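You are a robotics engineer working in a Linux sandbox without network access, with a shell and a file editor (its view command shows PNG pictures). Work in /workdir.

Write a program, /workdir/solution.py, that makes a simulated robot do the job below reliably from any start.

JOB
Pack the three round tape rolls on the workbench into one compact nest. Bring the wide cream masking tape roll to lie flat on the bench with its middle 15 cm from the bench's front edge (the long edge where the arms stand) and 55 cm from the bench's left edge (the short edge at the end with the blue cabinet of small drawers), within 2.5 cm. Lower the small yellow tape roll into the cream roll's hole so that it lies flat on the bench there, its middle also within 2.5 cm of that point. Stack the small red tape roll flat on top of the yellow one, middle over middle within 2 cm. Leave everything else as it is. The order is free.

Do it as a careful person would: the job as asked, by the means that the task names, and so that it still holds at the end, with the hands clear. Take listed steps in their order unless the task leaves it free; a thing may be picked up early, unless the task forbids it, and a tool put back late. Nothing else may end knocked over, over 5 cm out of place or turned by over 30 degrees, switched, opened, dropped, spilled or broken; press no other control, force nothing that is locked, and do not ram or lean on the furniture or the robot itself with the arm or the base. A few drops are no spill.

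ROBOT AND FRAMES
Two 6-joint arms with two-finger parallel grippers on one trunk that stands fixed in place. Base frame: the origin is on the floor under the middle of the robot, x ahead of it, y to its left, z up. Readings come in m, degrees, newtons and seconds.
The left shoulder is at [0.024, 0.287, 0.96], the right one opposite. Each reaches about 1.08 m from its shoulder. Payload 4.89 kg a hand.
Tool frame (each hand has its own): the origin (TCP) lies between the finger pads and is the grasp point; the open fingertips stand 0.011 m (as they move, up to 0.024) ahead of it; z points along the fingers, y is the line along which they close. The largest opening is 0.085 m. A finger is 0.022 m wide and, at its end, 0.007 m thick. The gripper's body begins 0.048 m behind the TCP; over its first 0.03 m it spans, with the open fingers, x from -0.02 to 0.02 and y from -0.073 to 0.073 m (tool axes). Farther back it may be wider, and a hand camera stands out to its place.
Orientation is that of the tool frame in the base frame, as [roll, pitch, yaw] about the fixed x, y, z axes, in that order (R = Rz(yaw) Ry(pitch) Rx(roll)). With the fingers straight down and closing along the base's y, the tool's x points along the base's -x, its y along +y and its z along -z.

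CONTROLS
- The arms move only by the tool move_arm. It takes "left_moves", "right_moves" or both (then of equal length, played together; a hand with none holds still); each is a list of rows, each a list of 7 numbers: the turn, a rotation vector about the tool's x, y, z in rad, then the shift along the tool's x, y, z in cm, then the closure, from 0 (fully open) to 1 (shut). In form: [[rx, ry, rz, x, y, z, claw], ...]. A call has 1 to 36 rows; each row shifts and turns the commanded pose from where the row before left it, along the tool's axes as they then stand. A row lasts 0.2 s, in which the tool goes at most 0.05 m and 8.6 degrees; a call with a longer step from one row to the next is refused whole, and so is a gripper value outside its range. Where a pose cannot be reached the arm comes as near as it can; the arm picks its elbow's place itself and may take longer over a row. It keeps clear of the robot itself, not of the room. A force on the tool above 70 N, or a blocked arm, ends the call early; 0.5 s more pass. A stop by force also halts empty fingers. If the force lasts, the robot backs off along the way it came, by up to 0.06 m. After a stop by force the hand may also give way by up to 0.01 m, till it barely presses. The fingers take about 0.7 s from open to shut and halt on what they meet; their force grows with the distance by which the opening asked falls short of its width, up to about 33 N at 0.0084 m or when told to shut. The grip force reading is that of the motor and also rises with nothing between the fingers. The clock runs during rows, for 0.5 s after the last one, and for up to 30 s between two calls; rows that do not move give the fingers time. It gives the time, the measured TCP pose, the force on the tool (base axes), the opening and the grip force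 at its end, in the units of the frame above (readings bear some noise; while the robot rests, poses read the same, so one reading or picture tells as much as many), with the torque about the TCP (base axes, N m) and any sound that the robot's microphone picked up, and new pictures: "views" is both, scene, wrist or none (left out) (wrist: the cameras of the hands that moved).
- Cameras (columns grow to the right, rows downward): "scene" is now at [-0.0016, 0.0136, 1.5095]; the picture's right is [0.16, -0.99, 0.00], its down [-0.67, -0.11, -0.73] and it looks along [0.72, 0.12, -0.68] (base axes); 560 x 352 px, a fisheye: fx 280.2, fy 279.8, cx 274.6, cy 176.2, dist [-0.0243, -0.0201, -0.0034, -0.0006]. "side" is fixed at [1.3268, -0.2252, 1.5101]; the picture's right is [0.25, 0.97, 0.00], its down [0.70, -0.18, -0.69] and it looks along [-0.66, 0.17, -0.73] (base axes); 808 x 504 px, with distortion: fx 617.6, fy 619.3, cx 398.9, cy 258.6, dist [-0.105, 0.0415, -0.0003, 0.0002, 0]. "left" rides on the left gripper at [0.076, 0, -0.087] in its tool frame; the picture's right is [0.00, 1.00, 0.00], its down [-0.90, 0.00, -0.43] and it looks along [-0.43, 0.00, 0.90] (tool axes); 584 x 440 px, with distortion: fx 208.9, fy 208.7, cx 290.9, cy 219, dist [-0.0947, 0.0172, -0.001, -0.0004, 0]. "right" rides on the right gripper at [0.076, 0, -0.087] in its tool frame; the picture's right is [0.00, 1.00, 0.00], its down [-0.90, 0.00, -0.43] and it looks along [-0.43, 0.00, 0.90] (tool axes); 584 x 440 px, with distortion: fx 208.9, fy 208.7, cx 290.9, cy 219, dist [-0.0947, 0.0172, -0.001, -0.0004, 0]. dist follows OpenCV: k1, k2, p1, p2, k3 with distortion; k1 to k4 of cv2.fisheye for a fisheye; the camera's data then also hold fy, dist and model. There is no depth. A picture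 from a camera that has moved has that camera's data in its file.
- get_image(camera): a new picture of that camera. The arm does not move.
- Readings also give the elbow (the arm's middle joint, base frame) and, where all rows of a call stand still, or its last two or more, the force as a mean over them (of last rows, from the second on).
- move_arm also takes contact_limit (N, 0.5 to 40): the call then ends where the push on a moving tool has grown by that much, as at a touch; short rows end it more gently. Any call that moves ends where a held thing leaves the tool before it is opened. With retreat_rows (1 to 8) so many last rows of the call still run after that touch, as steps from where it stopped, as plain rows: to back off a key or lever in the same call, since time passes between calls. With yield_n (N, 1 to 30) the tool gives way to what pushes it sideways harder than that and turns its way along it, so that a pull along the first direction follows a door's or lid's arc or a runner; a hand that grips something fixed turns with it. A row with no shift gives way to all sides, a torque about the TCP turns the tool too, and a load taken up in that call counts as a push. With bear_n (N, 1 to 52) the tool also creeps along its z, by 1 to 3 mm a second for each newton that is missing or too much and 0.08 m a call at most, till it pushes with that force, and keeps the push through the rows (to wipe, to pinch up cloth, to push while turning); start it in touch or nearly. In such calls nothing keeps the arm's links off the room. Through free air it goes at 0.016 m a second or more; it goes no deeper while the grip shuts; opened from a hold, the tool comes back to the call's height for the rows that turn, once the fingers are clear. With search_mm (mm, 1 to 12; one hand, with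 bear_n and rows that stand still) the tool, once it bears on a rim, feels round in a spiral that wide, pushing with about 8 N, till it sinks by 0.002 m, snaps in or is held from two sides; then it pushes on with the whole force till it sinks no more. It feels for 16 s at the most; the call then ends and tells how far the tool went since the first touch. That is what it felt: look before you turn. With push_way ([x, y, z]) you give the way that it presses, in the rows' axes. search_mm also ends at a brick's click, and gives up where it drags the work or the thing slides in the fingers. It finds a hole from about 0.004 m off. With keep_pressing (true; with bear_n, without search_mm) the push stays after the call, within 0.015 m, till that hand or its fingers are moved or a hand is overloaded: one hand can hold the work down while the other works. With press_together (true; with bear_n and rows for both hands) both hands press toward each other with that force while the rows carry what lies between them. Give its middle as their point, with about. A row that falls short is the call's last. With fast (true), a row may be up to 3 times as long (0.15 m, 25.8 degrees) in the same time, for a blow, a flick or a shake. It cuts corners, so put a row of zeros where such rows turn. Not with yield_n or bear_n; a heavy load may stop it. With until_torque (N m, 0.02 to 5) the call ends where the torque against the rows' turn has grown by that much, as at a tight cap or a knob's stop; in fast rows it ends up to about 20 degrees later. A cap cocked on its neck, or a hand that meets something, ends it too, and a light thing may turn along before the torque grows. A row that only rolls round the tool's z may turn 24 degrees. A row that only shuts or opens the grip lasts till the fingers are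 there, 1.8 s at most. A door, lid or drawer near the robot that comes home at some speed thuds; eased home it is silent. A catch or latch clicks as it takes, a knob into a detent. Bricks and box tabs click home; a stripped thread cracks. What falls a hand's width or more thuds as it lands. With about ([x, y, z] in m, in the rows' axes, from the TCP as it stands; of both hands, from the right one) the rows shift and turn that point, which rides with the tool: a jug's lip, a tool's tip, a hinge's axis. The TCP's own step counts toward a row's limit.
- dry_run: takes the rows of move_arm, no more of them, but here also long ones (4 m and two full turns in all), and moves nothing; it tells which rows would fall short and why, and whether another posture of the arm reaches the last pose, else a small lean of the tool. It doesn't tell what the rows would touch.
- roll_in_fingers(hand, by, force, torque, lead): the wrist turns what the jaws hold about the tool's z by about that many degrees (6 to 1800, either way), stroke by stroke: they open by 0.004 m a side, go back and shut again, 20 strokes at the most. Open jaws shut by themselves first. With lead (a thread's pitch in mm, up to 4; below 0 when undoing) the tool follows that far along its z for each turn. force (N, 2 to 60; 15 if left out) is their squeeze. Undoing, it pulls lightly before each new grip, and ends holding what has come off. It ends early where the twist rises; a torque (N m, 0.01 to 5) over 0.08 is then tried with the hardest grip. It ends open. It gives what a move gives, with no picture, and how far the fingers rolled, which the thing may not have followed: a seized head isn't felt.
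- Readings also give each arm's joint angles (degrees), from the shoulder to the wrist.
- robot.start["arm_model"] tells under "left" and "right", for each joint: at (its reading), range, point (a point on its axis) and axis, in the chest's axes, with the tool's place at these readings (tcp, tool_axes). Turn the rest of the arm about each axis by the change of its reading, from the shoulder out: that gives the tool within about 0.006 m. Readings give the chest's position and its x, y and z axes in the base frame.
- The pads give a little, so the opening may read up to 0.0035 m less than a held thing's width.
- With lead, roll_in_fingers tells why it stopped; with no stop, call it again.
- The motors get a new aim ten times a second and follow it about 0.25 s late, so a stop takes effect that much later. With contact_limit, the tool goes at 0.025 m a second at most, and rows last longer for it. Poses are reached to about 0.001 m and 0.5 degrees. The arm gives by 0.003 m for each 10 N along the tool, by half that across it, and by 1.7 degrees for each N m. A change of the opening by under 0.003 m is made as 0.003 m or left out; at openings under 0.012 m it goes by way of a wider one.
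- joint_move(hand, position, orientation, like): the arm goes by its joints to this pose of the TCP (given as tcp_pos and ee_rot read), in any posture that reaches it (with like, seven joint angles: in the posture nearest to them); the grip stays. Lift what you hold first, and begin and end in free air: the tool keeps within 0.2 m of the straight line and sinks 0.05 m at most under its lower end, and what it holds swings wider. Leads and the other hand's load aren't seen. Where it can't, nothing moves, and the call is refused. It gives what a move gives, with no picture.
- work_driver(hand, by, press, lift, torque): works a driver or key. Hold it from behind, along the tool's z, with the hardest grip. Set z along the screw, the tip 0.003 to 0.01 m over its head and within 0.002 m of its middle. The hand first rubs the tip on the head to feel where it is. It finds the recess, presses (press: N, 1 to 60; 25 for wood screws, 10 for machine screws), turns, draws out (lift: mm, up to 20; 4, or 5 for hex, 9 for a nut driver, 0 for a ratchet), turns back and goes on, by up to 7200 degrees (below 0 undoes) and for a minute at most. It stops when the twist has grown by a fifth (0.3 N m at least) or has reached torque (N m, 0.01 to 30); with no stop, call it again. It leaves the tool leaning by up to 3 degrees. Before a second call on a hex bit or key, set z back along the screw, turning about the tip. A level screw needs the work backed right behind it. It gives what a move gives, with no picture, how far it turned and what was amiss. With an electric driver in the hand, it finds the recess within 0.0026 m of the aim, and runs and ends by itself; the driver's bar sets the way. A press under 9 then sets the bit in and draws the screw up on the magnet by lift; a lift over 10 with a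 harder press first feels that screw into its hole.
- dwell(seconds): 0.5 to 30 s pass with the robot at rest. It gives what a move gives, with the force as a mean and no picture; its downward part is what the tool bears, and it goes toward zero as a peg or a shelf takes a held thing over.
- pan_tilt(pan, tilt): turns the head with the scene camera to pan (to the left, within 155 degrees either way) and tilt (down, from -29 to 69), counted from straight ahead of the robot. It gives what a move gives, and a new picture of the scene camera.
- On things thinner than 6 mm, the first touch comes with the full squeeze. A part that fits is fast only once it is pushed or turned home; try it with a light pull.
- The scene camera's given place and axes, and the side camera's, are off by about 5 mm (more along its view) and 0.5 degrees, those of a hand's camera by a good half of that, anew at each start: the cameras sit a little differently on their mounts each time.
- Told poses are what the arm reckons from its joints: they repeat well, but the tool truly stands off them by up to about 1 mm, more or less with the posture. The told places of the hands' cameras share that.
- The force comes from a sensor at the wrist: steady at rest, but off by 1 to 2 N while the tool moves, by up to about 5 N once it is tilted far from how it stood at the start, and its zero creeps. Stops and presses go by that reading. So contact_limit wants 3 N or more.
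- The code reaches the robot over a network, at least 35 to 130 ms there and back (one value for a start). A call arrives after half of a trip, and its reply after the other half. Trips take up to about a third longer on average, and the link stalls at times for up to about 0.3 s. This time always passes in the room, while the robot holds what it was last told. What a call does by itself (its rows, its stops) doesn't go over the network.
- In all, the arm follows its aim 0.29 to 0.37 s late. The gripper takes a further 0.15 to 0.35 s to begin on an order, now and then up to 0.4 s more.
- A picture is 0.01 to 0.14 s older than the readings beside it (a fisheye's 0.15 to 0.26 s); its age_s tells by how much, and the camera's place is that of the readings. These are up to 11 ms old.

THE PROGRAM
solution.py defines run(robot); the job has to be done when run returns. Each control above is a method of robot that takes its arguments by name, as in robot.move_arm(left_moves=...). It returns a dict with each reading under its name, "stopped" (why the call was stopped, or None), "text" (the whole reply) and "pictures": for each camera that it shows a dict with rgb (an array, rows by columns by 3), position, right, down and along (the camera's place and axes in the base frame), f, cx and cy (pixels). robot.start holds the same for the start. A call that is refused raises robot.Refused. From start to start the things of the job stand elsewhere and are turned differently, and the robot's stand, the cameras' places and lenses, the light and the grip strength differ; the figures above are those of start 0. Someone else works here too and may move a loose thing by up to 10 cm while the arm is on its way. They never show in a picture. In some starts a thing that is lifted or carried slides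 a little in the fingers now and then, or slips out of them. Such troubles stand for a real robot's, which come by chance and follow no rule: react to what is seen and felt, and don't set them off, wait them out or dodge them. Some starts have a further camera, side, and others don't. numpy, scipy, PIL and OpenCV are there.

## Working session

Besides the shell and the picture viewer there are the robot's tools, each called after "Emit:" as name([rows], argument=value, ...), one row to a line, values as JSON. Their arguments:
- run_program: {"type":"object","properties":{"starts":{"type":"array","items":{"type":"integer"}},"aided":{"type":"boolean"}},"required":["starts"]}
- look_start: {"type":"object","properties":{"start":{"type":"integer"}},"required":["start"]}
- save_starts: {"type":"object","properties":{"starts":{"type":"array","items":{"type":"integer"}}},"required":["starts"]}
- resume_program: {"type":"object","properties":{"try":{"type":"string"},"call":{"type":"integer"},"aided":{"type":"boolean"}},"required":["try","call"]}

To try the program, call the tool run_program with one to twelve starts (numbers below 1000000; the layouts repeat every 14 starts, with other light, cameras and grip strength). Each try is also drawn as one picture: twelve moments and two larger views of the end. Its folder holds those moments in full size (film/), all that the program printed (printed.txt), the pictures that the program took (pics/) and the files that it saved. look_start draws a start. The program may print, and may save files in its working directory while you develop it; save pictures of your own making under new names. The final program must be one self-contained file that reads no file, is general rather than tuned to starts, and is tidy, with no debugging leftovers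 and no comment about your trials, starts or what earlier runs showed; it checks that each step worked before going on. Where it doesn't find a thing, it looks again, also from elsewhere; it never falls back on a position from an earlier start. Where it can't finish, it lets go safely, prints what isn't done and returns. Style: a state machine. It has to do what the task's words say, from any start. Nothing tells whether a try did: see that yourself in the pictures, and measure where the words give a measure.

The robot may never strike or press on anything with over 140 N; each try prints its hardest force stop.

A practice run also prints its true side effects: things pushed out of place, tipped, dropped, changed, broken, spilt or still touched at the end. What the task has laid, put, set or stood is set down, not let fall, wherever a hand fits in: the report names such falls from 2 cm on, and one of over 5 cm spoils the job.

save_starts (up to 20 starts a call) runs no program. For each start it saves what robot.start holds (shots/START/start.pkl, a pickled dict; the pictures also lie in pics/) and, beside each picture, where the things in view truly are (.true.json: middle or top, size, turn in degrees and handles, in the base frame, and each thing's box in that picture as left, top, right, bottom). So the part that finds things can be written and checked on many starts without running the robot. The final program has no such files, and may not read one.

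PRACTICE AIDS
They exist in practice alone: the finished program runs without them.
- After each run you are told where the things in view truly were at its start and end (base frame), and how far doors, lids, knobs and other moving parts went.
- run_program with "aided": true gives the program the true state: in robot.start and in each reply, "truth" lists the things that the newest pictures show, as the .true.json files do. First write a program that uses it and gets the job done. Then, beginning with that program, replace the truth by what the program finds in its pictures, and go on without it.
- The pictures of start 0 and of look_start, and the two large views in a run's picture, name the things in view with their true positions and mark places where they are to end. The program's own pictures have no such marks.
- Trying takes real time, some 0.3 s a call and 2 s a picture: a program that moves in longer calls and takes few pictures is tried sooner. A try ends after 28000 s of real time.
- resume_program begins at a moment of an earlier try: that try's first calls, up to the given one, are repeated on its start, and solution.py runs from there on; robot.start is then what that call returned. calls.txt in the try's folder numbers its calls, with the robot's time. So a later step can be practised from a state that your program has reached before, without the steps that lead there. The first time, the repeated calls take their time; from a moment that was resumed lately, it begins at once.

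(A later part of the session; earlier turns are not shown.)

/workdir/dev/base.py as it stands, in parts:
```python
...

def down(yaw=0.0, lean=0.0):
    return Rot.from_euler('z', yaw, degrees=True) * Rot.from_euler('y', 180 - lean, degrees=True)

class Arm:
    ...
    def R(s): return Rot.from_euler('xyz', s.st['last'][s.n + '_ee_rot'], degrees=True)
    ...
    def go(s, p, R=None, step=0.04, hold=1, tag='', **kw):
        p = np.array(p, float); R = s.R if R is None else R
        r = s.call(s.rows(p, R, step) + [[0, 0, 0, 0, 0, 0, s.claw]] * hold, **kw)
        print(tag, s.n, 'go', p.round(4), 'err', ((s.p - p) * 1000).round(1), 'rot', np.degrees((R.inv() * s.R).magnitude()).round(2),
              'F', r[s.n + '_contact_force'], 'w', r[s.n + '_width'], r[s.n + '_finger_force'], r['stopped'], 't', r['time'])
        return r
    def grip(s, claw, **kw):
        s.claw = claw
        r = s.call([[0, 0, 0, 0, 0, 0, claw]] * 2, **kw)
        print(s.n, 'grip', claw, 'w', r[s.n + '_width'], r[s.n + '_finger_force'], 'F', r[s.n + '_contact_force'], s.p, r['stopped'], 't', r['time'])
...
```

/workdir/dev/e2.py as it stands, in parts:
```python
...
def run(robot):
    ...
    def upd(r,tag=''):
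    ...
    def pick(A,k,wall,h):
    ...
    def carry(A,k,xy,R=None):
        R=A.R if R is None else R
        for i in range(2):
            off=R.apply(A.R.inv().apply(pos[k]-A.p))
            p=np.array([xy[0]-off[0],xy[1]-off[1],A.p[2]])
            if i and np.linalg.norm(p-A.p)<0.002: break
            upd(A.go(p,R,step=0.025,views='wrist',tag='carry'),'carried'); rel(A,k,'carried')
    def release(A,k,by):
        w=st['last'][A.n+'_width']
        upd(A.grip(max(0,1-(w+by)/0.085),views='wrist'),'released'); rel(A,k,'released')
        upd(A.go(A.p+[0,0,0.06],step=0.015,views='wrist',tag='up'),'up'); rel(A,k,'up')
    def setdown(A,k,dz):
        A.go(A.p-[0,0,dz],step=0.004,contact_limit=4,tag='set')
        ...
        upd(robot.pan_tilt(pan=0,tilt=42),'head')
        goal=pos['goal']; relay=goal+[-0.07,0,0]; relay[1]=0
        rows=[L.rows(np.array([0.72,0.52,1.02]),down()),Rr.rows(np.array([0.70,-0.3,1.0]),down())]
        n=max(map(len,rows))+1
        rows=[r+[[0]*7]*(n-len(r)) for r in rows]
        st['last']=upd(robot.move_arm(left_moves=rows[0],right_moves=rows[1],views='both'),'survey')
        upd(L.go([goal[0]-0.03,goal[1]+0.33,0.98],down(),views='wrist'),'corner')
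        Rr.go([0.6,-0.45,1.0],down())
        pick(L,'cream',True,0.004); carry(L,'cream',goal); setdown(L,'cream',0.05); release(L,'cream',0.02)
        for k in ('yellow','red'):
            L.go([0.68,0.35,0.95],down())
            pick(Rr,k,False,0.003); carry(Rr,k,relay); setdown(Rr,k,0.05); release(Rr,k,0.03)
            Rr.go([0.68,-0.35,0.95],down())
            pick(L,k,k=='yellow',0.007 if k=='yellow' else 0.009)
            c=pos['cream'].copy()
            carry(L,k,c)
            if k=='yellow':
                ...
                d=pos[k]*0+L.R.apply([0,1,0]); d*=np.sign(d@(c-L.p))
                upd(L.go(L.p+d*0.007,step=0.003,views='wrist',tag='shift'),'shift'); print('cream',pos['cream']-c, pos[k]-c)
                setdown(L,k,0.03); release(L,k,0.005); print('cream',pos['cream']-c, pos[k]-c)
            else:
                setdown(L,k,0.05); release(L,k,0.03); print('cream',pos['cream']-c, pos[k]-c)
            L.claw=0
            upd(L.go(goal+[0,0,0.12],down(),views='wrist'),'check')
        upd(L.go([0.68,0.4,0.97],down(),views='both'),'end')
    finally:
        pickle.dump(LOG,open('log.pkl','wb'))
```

Emit:
run_program(starts=[0,1,2], aided=true)

```text
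start 0: the program ran to its end; ended at 141 s after 63 calls; force stops 0; side effects: none; picture: runs/003_start0/film.png
truly, at the start (base frame, m): masking tape middle [0.882, -0.026, 0.792], turned 61.0 degrees; workbench front strip top [0.855, -0.1, 0.78], turned -90.0 degrees; insulating tape middle [0.876, -0.17, 0.789], turned 173.0 degrees; insulating tape middle [0.862, -0.303, 0.789], turned -136.0 degrees
truly, at the end (base frame, m): masking tape middle [0.873, 0.202, 0.792], turned 64.0 degrees; workbench front strip top [0.855, -0.1, 0.78], turned -90.0 degrees; insulating tape middle [0.879, 0.198, 0.789], turned 169.0 degrees; insulating tape middle [0.86, -0.305, 0.789], turned -128.0 degrees; solder wire dispenser middle [1.026, 0.344, 0.788], turned -87.0 degrees; tweezers leg middle [1.013, 0.542, 0.783], turned to -0.0 degrees (shut 0.0, open 4.0); tweezers middle [1.018, 0.531, 0.783], turned -86.0 degrees; tester spring contact middle [1.026, 0.215, 0.79], slid to -0.0 (shut 0.0, open 0.002); soldering iron middle [1.069, -0.2, 0.797], turned -89.0 degrees
truly, parts that move: tweezers leg turns from 0 (shut) to 4 (open) degrees: -0 at the start, -0 to -0 on the way, -0 at the end; vice jaw slides from 0 (shut) to 8 (open) mm: -0 at the start, -0 to -0 on the way, -0 at the end; tester spring contact slides from 0 (shut) to 2 (open) mm: -0 at the start, -0 to -0 on the way, -0 at the end; desoldering gun switch turns from -12 (shut) to 12 (open) degrees: -12 at the start, -12 to -12 on the way, -12 at the end; tester key slides from 0 (shut) to 2 (open) mm: -0 at the start, -0 to -0 on the way, -0 at the end; brown power board turns from -12 (shut) to 35 (open) degrees: -0 at the start, -0 to -0 on the way, -0 at the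 end; four-wire ribbon turns from -35 (shut) to 5 (open) degrees: 0 at the start, 0 to 0 on the way, 0 at the end; brown headphone board turns from -30 (shut) to 30 (open) degrees: 0 at the start, 0 to 0 on the way, 0 at the end
go [0.7774 0.1534 0.7907] err [ 0.  -1.  12.8] rot 0.2 F [0.3, -0.4, 2.1] w 0.0 25.5 stopped in row 12 (right hand): the force on the tool changed by as much as was asked; the commanded pose now lies on the row's line, as far along as the tool got t 100.1
right grip 0.6470588235294118 w 0.03 0.1 F [0.4, 0.1, 0.7] [0.7782 0.1534 0.8034] None t 101.8
    released red at [ 0.86  -0.305  0.789] tilt 0 in tool [ -14.7 -465.3   16.9]
up right go [0.7782 0.1534 0.8634] err [-2.  -2.1 -0.7] rot 0.45 F [0.7, -0.4, 0.5] w 0.03 0.1 None t 103.6
    up red at [ 0.86  -0.305  0.789] tilt 0 in tool [ -16.3 -463.5   74.7]
 right go [ 0.68 -0.35  0.95] err [2.3 1.6 2.4] rot 0.33 F [0.8, 0.4, 0.5] w 0.03 0.1 None t 107.2
hover left go [ 0.8553 -0.3007  0.8802] err [-29.4 106.   11.3] rot 7.47 F [0.1, -0.2, -0.5] w 0.0851 0.2 None t 111.0
low left go [ 0.8553 -0.3007  0.8422] err [-29.  104.   47.4] rot 7.27 F [0.4, -0.1, -0.8] w 0.0851 0.2 None t 111.9
down left go [ 0.8553 -0.3007  0.8102] err [-29.3  99.4  74.8] rot 6.68 F [0.4, 0.2, -0.5] w 0.0851 0.1 None t 113.2
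left grip 1.0 w 0.0 26.2 F [0.2, 0.1, -0.6] [ 0.8261 -0.2013  0.885 ] None t 115.2
    gripped red at [ 0.86  -0.305  0.789] tilt 0 in tool [-54.6 -61.7 119.7]
lift left go [ 0.8261 -0.2013  0.925 ] err [-0.2 -0.7  0.2] rot 0.22 F [0.6, -0.1, -1.3] w 0.0 26.6 None t 116.7
    lifted red at [ 0.86  -0.305  0.789] tilt 0 in tool [-41.6 -53.7 160.3]
carry left go [0.8389 0.305  0.9252] err [0.2 0.4 2.2] rot 0.1 F [0.3, -0.6, -1.3] w 0.0 26.0 None t 121.8
    carried red at [ 0.86  -0.305  0.789] tilt 0 in tool [-350.8 -439.4  275.8]
carry left go [0.8532 0.8124 0.9274] err [ 1.5 -0.1  2.7] rot 0.1 F [0.3, -0.4, -1.7] w 0.0 26.0 None t 126.9
    carried red at [ 0.86  -0.305  0.789] tilt 0 in tool [-658.  -826.1  391. ]
set left go [0.8547 0.8123 0.8801] err [ 0.1 -0.1  0.5] rot 0.0 F [0.4, 0.1, -1.0] w 0.0 27.1 None t 130.4
left grip 0.6470588235294118 w 0.03 0.2 F [0.4, 0.2, -0.9] [0.8548 0.8122 0.8807] None t 132.1
    released red at [ 0.86  -0.305  0.789] tilt 0 in tool [-674.9 -826.7  343.1]
up left go [0.8548 0.8122 0.9407] err [ 0.2  0.  -0.2] rot 0.0 F [0.4, -0.3, -1.4] w 0.03 0.2 None t 134.0
    up red at [ 0.86  -0.305  0.789] tilt 0 in tool [-654.1 -827.   399.2]
cream [0. 0. 0.] [-0.013 -0.507 -0.003]
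 left go [0.875 0.2   0.9  ] err [-3.   0.  -2.6] rot 0.17 F [0.3, 0.0, -0.6] w 0.0851 0.1 None t 138.1
 left go [0.68 0.4  0.97] err [1.  0.1 0.3] rot 0.1 F [0.5, -0.3, -0.4] w 0.0851 0.0 None t 140.5

start 1: the program ran to its end; ended at 126 s after 58 calls; force stops 0; side effects: none; picture: runs/003_start1/film.png
truly, at the start (base frame, m): masking tape middle [0.864, 0.033, 0.792], turned 4.0 degrees; workbench front strip top [0.855, -0.05, 0.78], turned -90.0 degrees; insulating tape middle [0.86, -0.088, 0.789], turned 108.0 degrees; insulating tape middle [0.876, -0.229, 0.789], turned -126.0 degrees; solder wire dispenser middle [1.026, 0.394, 0.788], turned -87.0 degrees; tester key middle [1.045, 0.216, 0.807], slid to -0.0 (shut 0.0, open 0.002); parts tester middle [1.064, 0.24, 0.793], turned -90.0 degrees
truly, at the end (base frame, m): masking tape middle [0.872, 0.252, 0.792], turned 4.0 degrees; workbench front strip top [0.855, -0.05, 0.78], turned -90.0 degrees; insulating tape middle [0.879, 0.248, 0.789], turned 99.0 degrees; insulating tape middle [0.873, 0.252, 0.808], turned -125.0 degrees; solder wire dispenser middle [1.026, 0.394, 0.788], turned -87.0 degrees; tester spring contact middle [1.026, 0.265, 0.79], slid to -0.0 (shut 0.0, open 0.002); tweezers leg middle [1.013, 0.592, 0.783], turned to -0.0 degrees (shut 0.0, open 4.0); tweezers middle [1.018, 0.581, 0.783], turned -86.0 degrees; tester key middle [1.045, 0.216, 0.807], slid to -0.0 (shut 0.0, open 0.002)
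truly, parts that move: tester key slides from 0 (shut) to 2 (open) mm: -0 at the start, -0 to -0 on the way, -0 at the end; tweezers leg turns from 0 (shut) to 4 (open) degrees: -0 at the start, -0 to -0 on the way, -0 at the end; vice jaw slides from 0 (shut) to 8 (open) mm: -0 at the start, -0 to -0 on the way, -0 at the end; tester spring contact slides from 0 (shut) to 2 (open) mm: -0 at the start, -0 to -0 on the way, -0 at the end; desoldering gun switch turns from -12 (shut) to 12 (open) degrees: -12 at the start, -12 to -12 on the way, -12 at the end; brown power board turns from -12 (shut) to 35 (open) degrees: -0 at the start, -0 to -0 on the way, -0 at the end; four-wire ribbon turns from -35 (shut) to 5 (open) degrees: 0 at the start, 0 to 0 on the way, 0 at the end; brown headphone board turns from -30 (shut) to 30 (open) degrees: 0 at the start, 0 to 0 on the way, 0 at the end
08 42.6 None t 93.1
    carried red at [0.805 0.    0.83 ] tilt 0 in tool [ 0.6 -0.1 12.5]
set right go [8.055e-01 2.000e-04 7.925e-01] err [ 0.  -0.2  9.2] rot 0.1 F [0.3, -0.1, 1.0] w 0.0608 42.3 stopped in row 13 (right hand): the force on the tool changed by as much as was asked; the commanded pose now lies on the row's line, as far along as the tool got t 96.3
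right grip 0 w 0.0853 0.1 F [-0.4, 0.2, 0.3] [ 0.8055 -0.      0.8017] None t 98.0
    released red at [0.805 0.    0.789] tilt 0 in tool [ 0.5  0.1 12.7]
up right go [0.8055 0.     0.8617] err [ 0.1 -0.1  0.5] rot 0.0 F [0.0, 0.2, -0.4] w 0.0853 0.1 None t 99.7
    up red at [0.805 0.    0.789] tilt 0 in tool [ 0.7  0.1 73.2]
 right go [ 0.68 -0.35  0.95] err [0.1 0.2 1. ] rot 0.33 F [0.4, 0.2, 0.5] w 0.0853 0.1 None t 102.7
hover left go [0.805  0.     0.8775] err [ 0.2 -0.5 -0. ] rot 0.29 F [0.0, 0.3, 0.2] w 0.0853 0.0 None t 105.6
low left go [0.805  0.     0.8395] err [-0.1  0.1  0.3] rot 0.29 F [0.0, 0.4, -0.1] w 0.0853 0.1 None t 106.7
down left go [0.805  0.     0.8075] err [-0.1  0.3 -0.1] rot 0.29 F [0.4, 0.1, -0.6] w 0.0853 0.0 None t 109.4
left grip 1.0 w 0.0617 42.9 F [0.5, 0.0, -0.6] [8.049e-01 3.000e-04 8.077e-01] None t 111.8
    gripped red at [0.805 0.    0.79 ] tilt 0 in tool [-0.2 -0.1 17.7]
lift left go [8.049e-01 3.000e-04 8.477e-01] err [-0.1  0.  -0.2] rot 0.44 F [0.6, 0.5, -1.8] w 0.0617 42.7 None t 113.4
    lifted red at [0.805 0.    0.829] tilt 0 in tool [-0.4 -0.3 18.5]
carry left go [0.8718 0.2523 0.8475] err [ 0.8 -0.2 -1. ] rot 0.0 F [0.7, -0.4, -1.1] w 0.0617 42.8 None t 116.5
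    carried red at [0.873 0.252 0.828] tilt 0 in tool [-0.4  0.  18.5]
set left go [0.8726 0.2521 0.7965] err [ 0.7 -0.3 30.3] rot 0.1 F [0.5, 0.0, 0.4] w 0.0617 42.1 stopped in row 8 (left hand): the force on the tool changed by as much as was asked; the commanded pose now lies on the row's line, as far along as the tool got t 118.6
left grip 0 w 0.0853 0.1 F [0.4, 0.1, -0.5] [0.8733 0.2518 0.8268] None t 120.3
    released red at [0.873 0.252 0.808] tilt 0 in tool [ 0.3 -0.  18.8]
up left go [0.8733 0.2518 0.8868] err [-0.8  0.   0.2] rot 0.0 F [0.7, 0.4, -0.9] w 0.0853 0.1 None t 122.2
    up red at [0.873 0.252 0.808] tilt 0 in tool [-0.5  0.1 79. ]
cream [0. 0. 0.] [0.001 0.    0.016]
 left go [0.875 0.25  0.9  ] err [ 0.1 -0.2  0.2] rot 0.3 F [0.4, 0.3, -0.4] w 0.0853 0.1 None t 124.0
 left go [0.68 0.4  0.97] err [-0.4 -0.4 -0.2] rot 0.22 F [0.6, 0.1, -0.8] w 0.0853 0.0 None t 126.3

start 2: the program ran to its end; ended at 131 s after 62 calls; force stops 0; side effects: none; picture: runs/003_start2/film.png
truly, at the start (base frame, m): masking tape middle [0.806, 0.009, 0.792], turned 88.0 degrees; workbench front strip top [0.755, -0.1, 0.78], turned -90.0 degrees; insulating tape middle [0.825, -0.127, 0.789], turned -98.0 degrees; insulating tape middle [0.838, -0.317, 0.789], turned 107.0 degrees; tester spring contact middle [0.926, 0.215, 0.79], slid to -0.0 (shut 0.0, open 0.002); tester key middle [0.945, 0.166, 0.807], slid to -0.0 (shut 0.0, open 0.002); parts tester middle [0.964, 0.19, 0.793], turned -90.0 degrees; solder wire dispenser middle [0.926, 0.344, 0.788], turned -87.0 degrees; brown power board middle [0.941, -0.035, 0.792], turned to -0.0 degrees (shut -12.0, open 35.0); brown headphone board middle [0.97, 0.002, 0.786],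 turned to 0.0 degrees (shut -30.0, open 30.0); four-wire ribbon middle [0.958, -0.029, 0.788], turned to 0.0 degrees (shut -35.0, open 5.0); solder chamber middle [1.061, 0.289, 0.801], turned 90.0 degrees; soldering iron middle [0.969, -0.199, 0.797], turned -89.0 degrees; tweezers leg middle [0.913, 0.542, 0.783], turned to -0.0 degrees (shut 0.0, open 4.0); tweezers middle [0.918, 0.531, 0.783], turned -86.0 degrees
truly, at the end (base frame, m): masking tape middle [0.773, 0.202, 0.792], turned 88.0 degrees; workbench front strip top [0.755, -0.1, 0.78], turned -90.0 degrees; insulating tape middle [0.779, 0.197, 0.789], turned -97.0 degrees; insulating tape middle [0.773, 0.203, 0.808], turned 107.0 degrees; solder wire dispenser middle [0.926, 0.344, 0.788], turned -87.0 degrees; tweezers leg middle [0.913, 0.542, 0.783], turned to -0.0 degrees (shut 0.0, open 4.0); tweezers middle [0.918, 0.531, 0.783], turned -86.0 degrees; soldering iron middle [0.969, -0.199, 0.797], turned -89.0 degrees; tester spring contact middle [0.926, 0.215, 0.79], slid to -0.0 (shut 0.0, open 0.002); electric screwdriver middle [1.002, -0.224, 0.79], turned -135.0 degrees; board brush middle [0.965, 0.587, 0.788], turned -90.0 degrees; tester key middle [0.945, 0.166, 0.807], slid to -0.0 (shut 0.0, open 0.002); wire nippers middle [1.032, -0.255, 0.786], turned -90.0 degrees; parts tester middle [0.964, 0.19, 0.793], turned -90.0 degrees; nippers handle middle [1.048, -0.291, 0.788], turned to -0.0 degrees (shut 0.0, open 21.0); narrow sorting mat middle [1.06, -0.376, 0.782], turned -90.0 degrees
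truly, parts that move: tester spring contact slides from 0 (shut) to 2 (open) mm: -0 at the start, -0 to -0 on the way, -0 at the end; tester key slides from 0 (shut) to 2 (open) mm: -0 at the start, -0 to -0 on the way, -0 at the end; brown power board turns from -12 (shut) to 35 (open) degrees: -0 at the start, -0 to -0 on the way, -0 at the end; brown headphone board turns from -30 (shut) to 30 (open) degrees: 0 at the start, 0 to 0 on the way, 0 at the end; four-wire ribbon turns from -35 (shut) to 5 (open) degrees: 0 at the start, 0 to 0 on the way, 0 at the end; tweezers leg turns from 0 (shut) to 4 (open) degrees: -0 at the start, -0 to -0 on the way, -0 at the end; nippers handle turns from 0 (shut) to 21 (open) degrees: -0 at the start, -0 to -0 on the way, -0 at the end; vice jaw slides from 0 (shut) to 8 (open) mm: -0 at the start, -0 to -0 on the way, -0 at the end
8
    carried red at [0.705 0.    0.828] tilt 0 in tool [ 0.7  0.2 11.8]
set right go [ 0.7058 -0.      0.7898] err [ 0.3  0.1 11.4] rot 0.1 F [-1.0, 0.5, 1.3] w 0.0619 42.6 stopped in row 13 (right hand): the force on the tool changed by as much as was asked; the commanded pose now lies on the row's line, as far along as the tool got t 101.0
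right grip 0 w 0.0851 0.0 F [-0.3, 0.8, 0.1] [7.061e-01 1.000e-04 8.012e-01] None t 102.8
    released red at [0.706 0.    0.789] tilt 0 in tool [ 0.1 -0.1 12.2]
up right go [7.061e-01 1.000e-04 8.612e-01] err [-0.3  0.1  0.2] rot 0.0 F [-0.2, 0.2, -0.6] w 0.0851 0.0 None t 104.5
    up red at [0.706 0.    0.789] tilt 0 in tool [-0.4 -0.2 72.4]
 right go [ 0.68 -0.35  0.95] err [-2.  -0.1  0.2] rot 0.54 F [-0.1, 0.3, 0.0] w 0.0851 0.1 None t 107.5
hover left go [0.706  0.     0.8775] err [-0.1 -0.1 -0.1] rot 0.1 F [-0.1, 0.6, -0.4] w 0.0848 0.1 None t 110.3
low left go [0.706  0.     0.8395] err [-0.2  0.2  0.1] rot 0.16 F [-0.5, -0.2, 0.7] w 0.0848 0.1 None t 111.4
down left go [0.706  0.     0.8075] err [ 0.   0.2 -0.4] rot 0.16 F [-0.7, 0.1, 0.2] w 0.0848 0.1 None t 114.2
left grip 1.0 w 0.0612 42.9 F [-0.4, 0.2, 0.2] [7.061e-01 3.000e-04 8.074e-01] None t 116.6
    gripped red at [0.706 0.    0.79 ] tilt 0 in tool [-0.  -0.3 17.4]
lift left go [7.061e-01 3.000e-04 8.474e-01] err [ 0.1  0.3 -0.6] rot 0.29 F [0.1, -0.1, -0.1] w 0.0612 42.5 None t 118.2
    lifted red at [0.706 0.    0.829] tilt 0 in tool [-0.2 -0.5 17.8]
carry left go [0.7732 0.2026 0.8468] err [-0.1 -0.1  1.1] rot 0.0 F [0.0, -0.1, -0.2] w 0.0612 42.6 None t 121.0
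    carried red at [0.773 0.203 0.83 ] tilt 0 in tool [ 0.3  0.4 17.9]
set left go [0.7731 0.2025 0.7979] err [ 1.   0.2 28.5] rot 0.0 F [0.4, 0.3, 0.7] w 0.0612 42.8 stopped in row 8 (left hand): the force on the tool changed by as much as was asked; the commanded pose now lies on the row's line, as far along as the tool got t 123.2
left grip 0 w 0.0848 0.0 F [0.1, 0.2, 0.3] [0.7729 0.2027 0.8265] None t 124.7
    released red at [0.773 0.203 0.808] tilt 0 in tool [ 0.   0.4 18.5]
up left go [0.7729 0.2027 0.8865] err [ 0.4  0.  -0.2] rot 0.0 F [0.0, 0.3, -0.4] w 0.0848 0.0 None t 126.7
    up red at [0.773 0.203 0.808] tilt 0 in tool [ 0.1  0.4 78.3]
cream [0. 0. 0.] [0.    0.001 0.016]
 left go [0.775 0.2   0.9  ] err [ 0.2 -0.3 -0.3] rot 0.22 F [0.1, 0.4, 0.1] w 0.0848 0.0 None t 128.7
 left go [0.68 0.4  0.97] err [ 0.  -0.4  1.2] rot 0.25 F [0.6, 0.1, 0.4] w 0.0848 0.0 None t 130.8
```

```bash
cd /workdir; grep -vE "^\s+(released|up)" runs/003_start0/printed.txt | cut -c1-190 | sed -n 4,82p | sed 's/stopped in row/ST/; s/the force on the tool changed.*/force/; s/None t.*//; s/go \[[^]]*\]//'
```

```text
low left  err [0.9 0.2 0. ] rot 0.18 F [0.1, 0.4, 0.1] w 0.0464 0.1 
MOVED cream [ 0.882 -0.026  0.792] [0.882 0.029 0.793]
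hover left  err [-0.8  0.6  0.2] rot 0.36 F [0.1, -0.2, -0.2] w 0.0464 0.0 
MOVED cream [0.882 0.029 0.793] [0.881 0.048 0.792]
hover left  err [ 0.6 -0.3  0. ] rot 0.2 F [-0.1, 0.1, 0.2] w 0.0464 0.2 
low left  err [-0.4 -0.4 -0.3] rot 0.26 F [-0.3, 0.0, 0.0] w 0.0464 0.1 
down left  err [-0.5  0.4  0.1] rot 0.34 F [0.0, -0.1, -0.1] w 0.0464 0.0 
left grip 1.0 w 0.0192 33.1 F [-0.1, -0.2, 0.1] [0.8388 0.0675 0.8074] 
    gripped cream at [0.881 0.048 0.793] tilt 0 in tool [  0.3 -46.5  14.5]
lift left  err [-0.2 -0.1  0.5] rot 0.29 F [0.0, -0.1, -1.5] w 0.0192 32.7 
    lifted cream at [0.881 0.049 0.833] tilt 1 in tool [ -0.6 -46.3  14.7]
carry left  err [ 0.5  0.6 -0.9] rot 0.0 F [0.1, -0.4, -1.3] w 0.0192 33.2 
    carried cream at [0.875 0.2   0.832] tilt 1 in tool [  0.1 -46.1  14.8]
set left  err [-0.3 -0.4 11.1] rot 0.0 F [0.0, 0.0, -0.6] w 0.0192 32.5 ST 12 (left hand): force
left grip 0.5388235294117647 w 0.0395 0.1 F [0.0, -0.3, -0.1] [0.8328 0.2186 0.8082] 
up left  err [-0.2  0.2  0.1] rot 0.0 F [-0.4, -0.1, -0.4] w 0.0395 0.1 
 left  err [-0.3  0.  -0.7] rot 0.41 F [0.3, -0.1, 0.0] w 0.0395 0.0 
hover right  err [-0.6  0.3 -0.2] rot 0.31 F [1.2, 0.6, 0.3] w 0.0851 0.0 
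low right  err [ 0.6 -0.4  0.3] rot 0.49 F [0.4, 0.3, 0.8] w 0.0851 0.1 
down right  err [-0.7  0.1 -0.4] rot 0.39 F [0.7, 0.1, 1.1] w 0.0851 0.0 
right grip 1.0 w 0.0616 32.9 F [0.9, 0.0, 1.2] [ 0.8754 -0.1699  0.8014] 
    gripped yellow at [ 0.876 -0.17   0.79 ] tilt 0 in tool [-0.5 -0.3 11.4]
lift right  err [-0.2  0.1  0.2] rot 0.45 F [1.2, 0.2, -0.2] w 0.0616 32.9 
    lifted yellow at [ 0.876 -0.17   0.829] tilt 0 in tool [-0.7 -0.5 12.6]
carry right  err [-0.1  0.1 -0.7] rot 0.1 F [0.3, 0.1, 0.2] w 0.0616 32.9 
    carried yellow at [0.804 0.    0.829] tilt 0 in tool [ 0.1 -0.3 11.9]
set right  err [ 0.2 -0.2 10.7] rot 0.17 F [0.0, -0.1, 2.0] w 0.0616 32.7 ST 13 (right hand): force
right grip 0 w 0.0851 0.1 F [0.3, -0.1, 1.0] [8.043e-01 1.000e-04 8.015e-01] 
up right  err [0. 0. 0.] rot 0.1 F [0.8, -0.3, -0.1] w 0.0851 0.1 
 right  err [-1.5  0.6  1.1] rot 0.25 F [0.6, 0.3, 0.7] w 0.0851 0.2 
hover left  err [ 0.2  0.  -0.3] rot 0.1 F [0.1, 0.2, -0.2] w 0.0365 0.2 
low left  err [ 0.3 -0.1 -0.1] rot 0.1 F [0.1, 0.0, 0.2] w 0.0365 0.1 
down left  err [ 0.3 -0.1 -0.2] rot 0.1 F [0.1, -0.1, 0.1] w 0.0365 0.1 
left grip 1.0 w 0.0163 33.2 F [-0.3, 0.2, 0.2] [0.7869 0.0103 0.8119] 
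    gripped yellow at [ 0.806 -0.001  0.79 ] tilt 0 in tool [  0.5 -22.2  21.9]
lift left  err [-0.1  0.1 -0.2] rot 0.1 F [0.3, 0.0, -0.4] w 0.0167 32.7 
    lifted yellow at [ 0.806 -0.001  0.828] tilt 2 in tool [  0.5 -22.4  23.7]
carry left  err [-0.9  0.1 -1. ] rot 0.45 F [-0.4, -0.2, -0.5] w 0.0167 32.8 
    carried yellow at [0.874 0.2   0.827] tilt 1 in tool [  0.7 -22.2  23.8]
set left  err [ 0.6 -0.4  0.4] rot 0.0 F [0.1, -0.1, -0.2] w 0.0167 32.9 
shift left  err [-0.4  0.7 -0.3] rot 0.0 F [0.1, 0.4, -0.3] w 0.0167 32.9 
cream [0. 0. 0.] [ 0.005 -0.003  0.019]
set left  err [ 0.  -0.2  8.9] rot 0.0 F [0.0, -0.2, -0.1] w 0.0167 32.7 ST 8 (left hand): force
left grip 0.7447058823529411 w 0.0217 0.3 F [0.0, -0.4, 0.0] [0.8611 0.2082 0.8132] 
up left  err [0.7 0.  0.8] rot 0.0 F [0.3, -0.3, -0.2] w 0.0217 0.1 
cream [-0.002  0.002  0.   ] [ 0.004 -0.002 -0.003]
 left  err [-0.5  0.  -0.7] rot 0.28 F [0.0, -0.3, -0.5] w 0.0851 0.0 
 left  err [1.2 0.5 0.7] rot 0.22 F [0.3, 0.2, -0.2] w 0.0851 0.0 
hover right  err [-0.4  0.5 -0. ] rot 0.14 F [0.7, 0.2, 1.1] w 0.0851 0.0 
low right  err [-0.2 -0.7  0.4] rot 0.14 F [0.5, 0.4, 0.9] w 0.0851 0.1 
down right  err [-0.2  0.5 -0.2] rot 0.14 F [1.0, -0.1, 0.5] w 0.0851 0.1 
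right grip 1.0 w 0.0616 32.8 F [0.7, 0.5, 0.7] [ 0.8618 -0.3025  0.8016] 
    gripped red at [ 0.862 -0.302  0.79 ] tilt 0 in tool [-0.3  0.4 11.6]
lift right  err [ 0.2  0.1 -0.5] rot 0.32 F [0.1, 0.1, 0.6] w 0.0503 0.0 ST 4 (right hand): the held thing left the tool; the commanded pose is now th
    lifted red at [ 0.86  -0.305  0.789] tilt 0 in tool [ 2.4 -2.  52.1]
carry right  err [ 0.2 -0.5 -0.3] rot 0.0 F [0.7, -0.1, 0.9] w 0.0 25.9 
    carried red at [ 0.86  -0.305  0.789] tilt 0 in tool [  -7.8 -311.2   53.4]
carry right  err [ 2.520e+01 -1.537e+02 -1.000e-01] rot 0.3 F [0.6, -0.7, 0.1] w 0.0 25.8 
    carried red at [ 0.86  -0.305  0.789] tilt 0 in tool [ -15.2 -465.2   54.2]
set right  err [ 0.  -1.  12.8] rot 0.2 F [0.3, -0.4, 2.1] w 0.0 25.5 ST 12 (right hand): force
right grip 0.6470588235294118 w 0.03 0.1 F [0.4, 0.1, 0.7] [0.7782 0.1534 0.8034] 
up right  err [-2.  -2.1 -0.7] rot 0.45 F [0.7, -0.4, 0.5] w 0.03 0.1 
 right  err [2.3 1.6 2.4] rot 0.33 F [0.8, 0.4, 0.5] w 0.03 0.1 
hover left  err [-29.4 106.   11.3] rot 7.47 F [0.1, -0.2, -0.5] w 0.0851 0.2 
low left  err [-29.  104.   47.4] rot 7.27 F [0.4, -0.1, -0.8] w 0.0851 0.2 
down left  err [-29.3  99.4  74.8] rot 6.68 F [0.4, 0.2, -0.5] w 0.0851 0.1 
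left grip 1.0 w 0.0 26.2 F [0.2, 0.1, -0.6] [ 0.8261 -0.2013  0.885 ] 
    gripped red at [ 0.86  -0.305  0.789] tilt 0 in tool [-54.6 -61.7 119.7]
lift left  err [-0.2 -0.7  0.2] rot 0.22 F [0.6, -0.1, -1.3] w 0.0 26.6 
    lifted red at [ 0.86  -0.305  0.789] tilt 0 in tool [-41.6 -53.7 160.3]
carry left  err [0.2 0.4 2.2] rot 0.1 F [0.3, -0.6, -1.3] w 0.0 26.0 
    carried red at [ 0.86  -0.305  0.789] tilt 0 in tool [-350.8 -439.4  275.8]
carry left  err [ 1.5 -0.1  2.7] rot 0.1 F [0.3, -0.4, -1.7] w 0.0 26.0 
    carried red at [ 0.86  -0.305  0.789] tilt 0 in tool [-658.  -826.1  391. ]
set left  err [ 0.1 -0.1  0.5] rot 0.0 F [0.4, 0.1, -1.0] w 0.0 27.1 
left grip 0.6470588235294118 w 0.03 0.2 F [0.4, 0.2, -0.9] [0.8548 0.8122 0.8807] 
up left  err [ 0.2  0.  -0.2] rot 0.0 F [0.4, -0.3, -1.4] w 0.03 0.2 
cream [0. 0. 0.] [-0.013 -0.507 -0.003]
 left  err [-3.   0.  -2.6] rot 0.17 F [0.3, 0.0, -0.6] w 0.0851 0.1 
```

```bash
cd /workdir; python3 - <<'E'
s=open('dev/e2.py').read()
b=open('dev/base.py').read()
b=b.replace("def down(","""_F=open('log.txt','w')
_print=print
def print(*a): _print(*a,file=_F,flush=True)
class Slip(Exception): pass
def down(""").replace("""r['stopped'], 't', r['time'])
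        return r
    def grip""","""r['stopped'], 't', r['time'])
        if r['stopped'] and 'left the tool' in r['stopped']:
            print(r['text']); raise Slip()
        return r
    def grip""")
open('dev/base2.py','w').write(b)
i=s.index("        pick(L,'cream'"); j=s.index("    finally:")
s=s[:i]+'''        def attempt(A,k,f):
            for i in range(3):
                try:
                    f(); return
                except Slip:
                    print('SLIP',k); upd(st['last'],'slip')
                    A.claw=0
                    upd(A.go(A.p+[0,0,0.07],views='both'),'afterslip'); print('   after slip',pos,tilt)
        def f():
            c=pos['cream']
            pick(L,'cream',True,0.004); carry(L,'cream',goal); setdown(L,'cream',0.05); release(L,'cream',0.02)
        attempt(L,'cream',f)
        for k in ('yellow','red'):
            L.go([0.68,0.35,0.95],down())
            def f():
                pick(Rr,k,False,0.003); carry(Rr,k,relay); setdown(Rr,k,0.05); release(Rr,k,0.03)
            attempt(Rr,k,f)
            Rr.go([0.68,-0.35,0.95],down())
            def f():
                pick(L,k,k=='yellow',0.007 if k=='yellow' else 0.009)
                c=pos['cream'].copy()
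                carry(L,k,c)
                if k=='yellow':
                    dz=pos[k][2]-0.0095-(Z+0.021)
                    setdown(L,k,dz)
                    d=pos[k]*0+L.R.apply([0,1,0]); d*=np.sign(d@(c-L.p))
                    upd(L.go(L.p+d*0.007,step=0.003,views='wrist',tag='shift'),'shift'); print('cream',pos['cream']-c, pos[k]-c)
                    setdown(L,k,0.03); release(L,k,0.005); print('cream',pos['cream']-c, pos[k]-c)
                else:
                    setdown(L,k,0.05); release(L,k,0.03); print('cream',pos['cream']-c, pos[k]-c)
            attempt(L,k,f)
            L.claw=0
            upd(L.go(goal+[0,0,0.12],down(),views='wrist'),'check')
        upd(L.go([0.68,0.4,0.97],down(),views='both'),'end')
'''+s[j:]
open('dev/e3.py','w').write(s)
E
cat dev/base2.py dev/e3.py > solution.py
```

```text
(no output)
```

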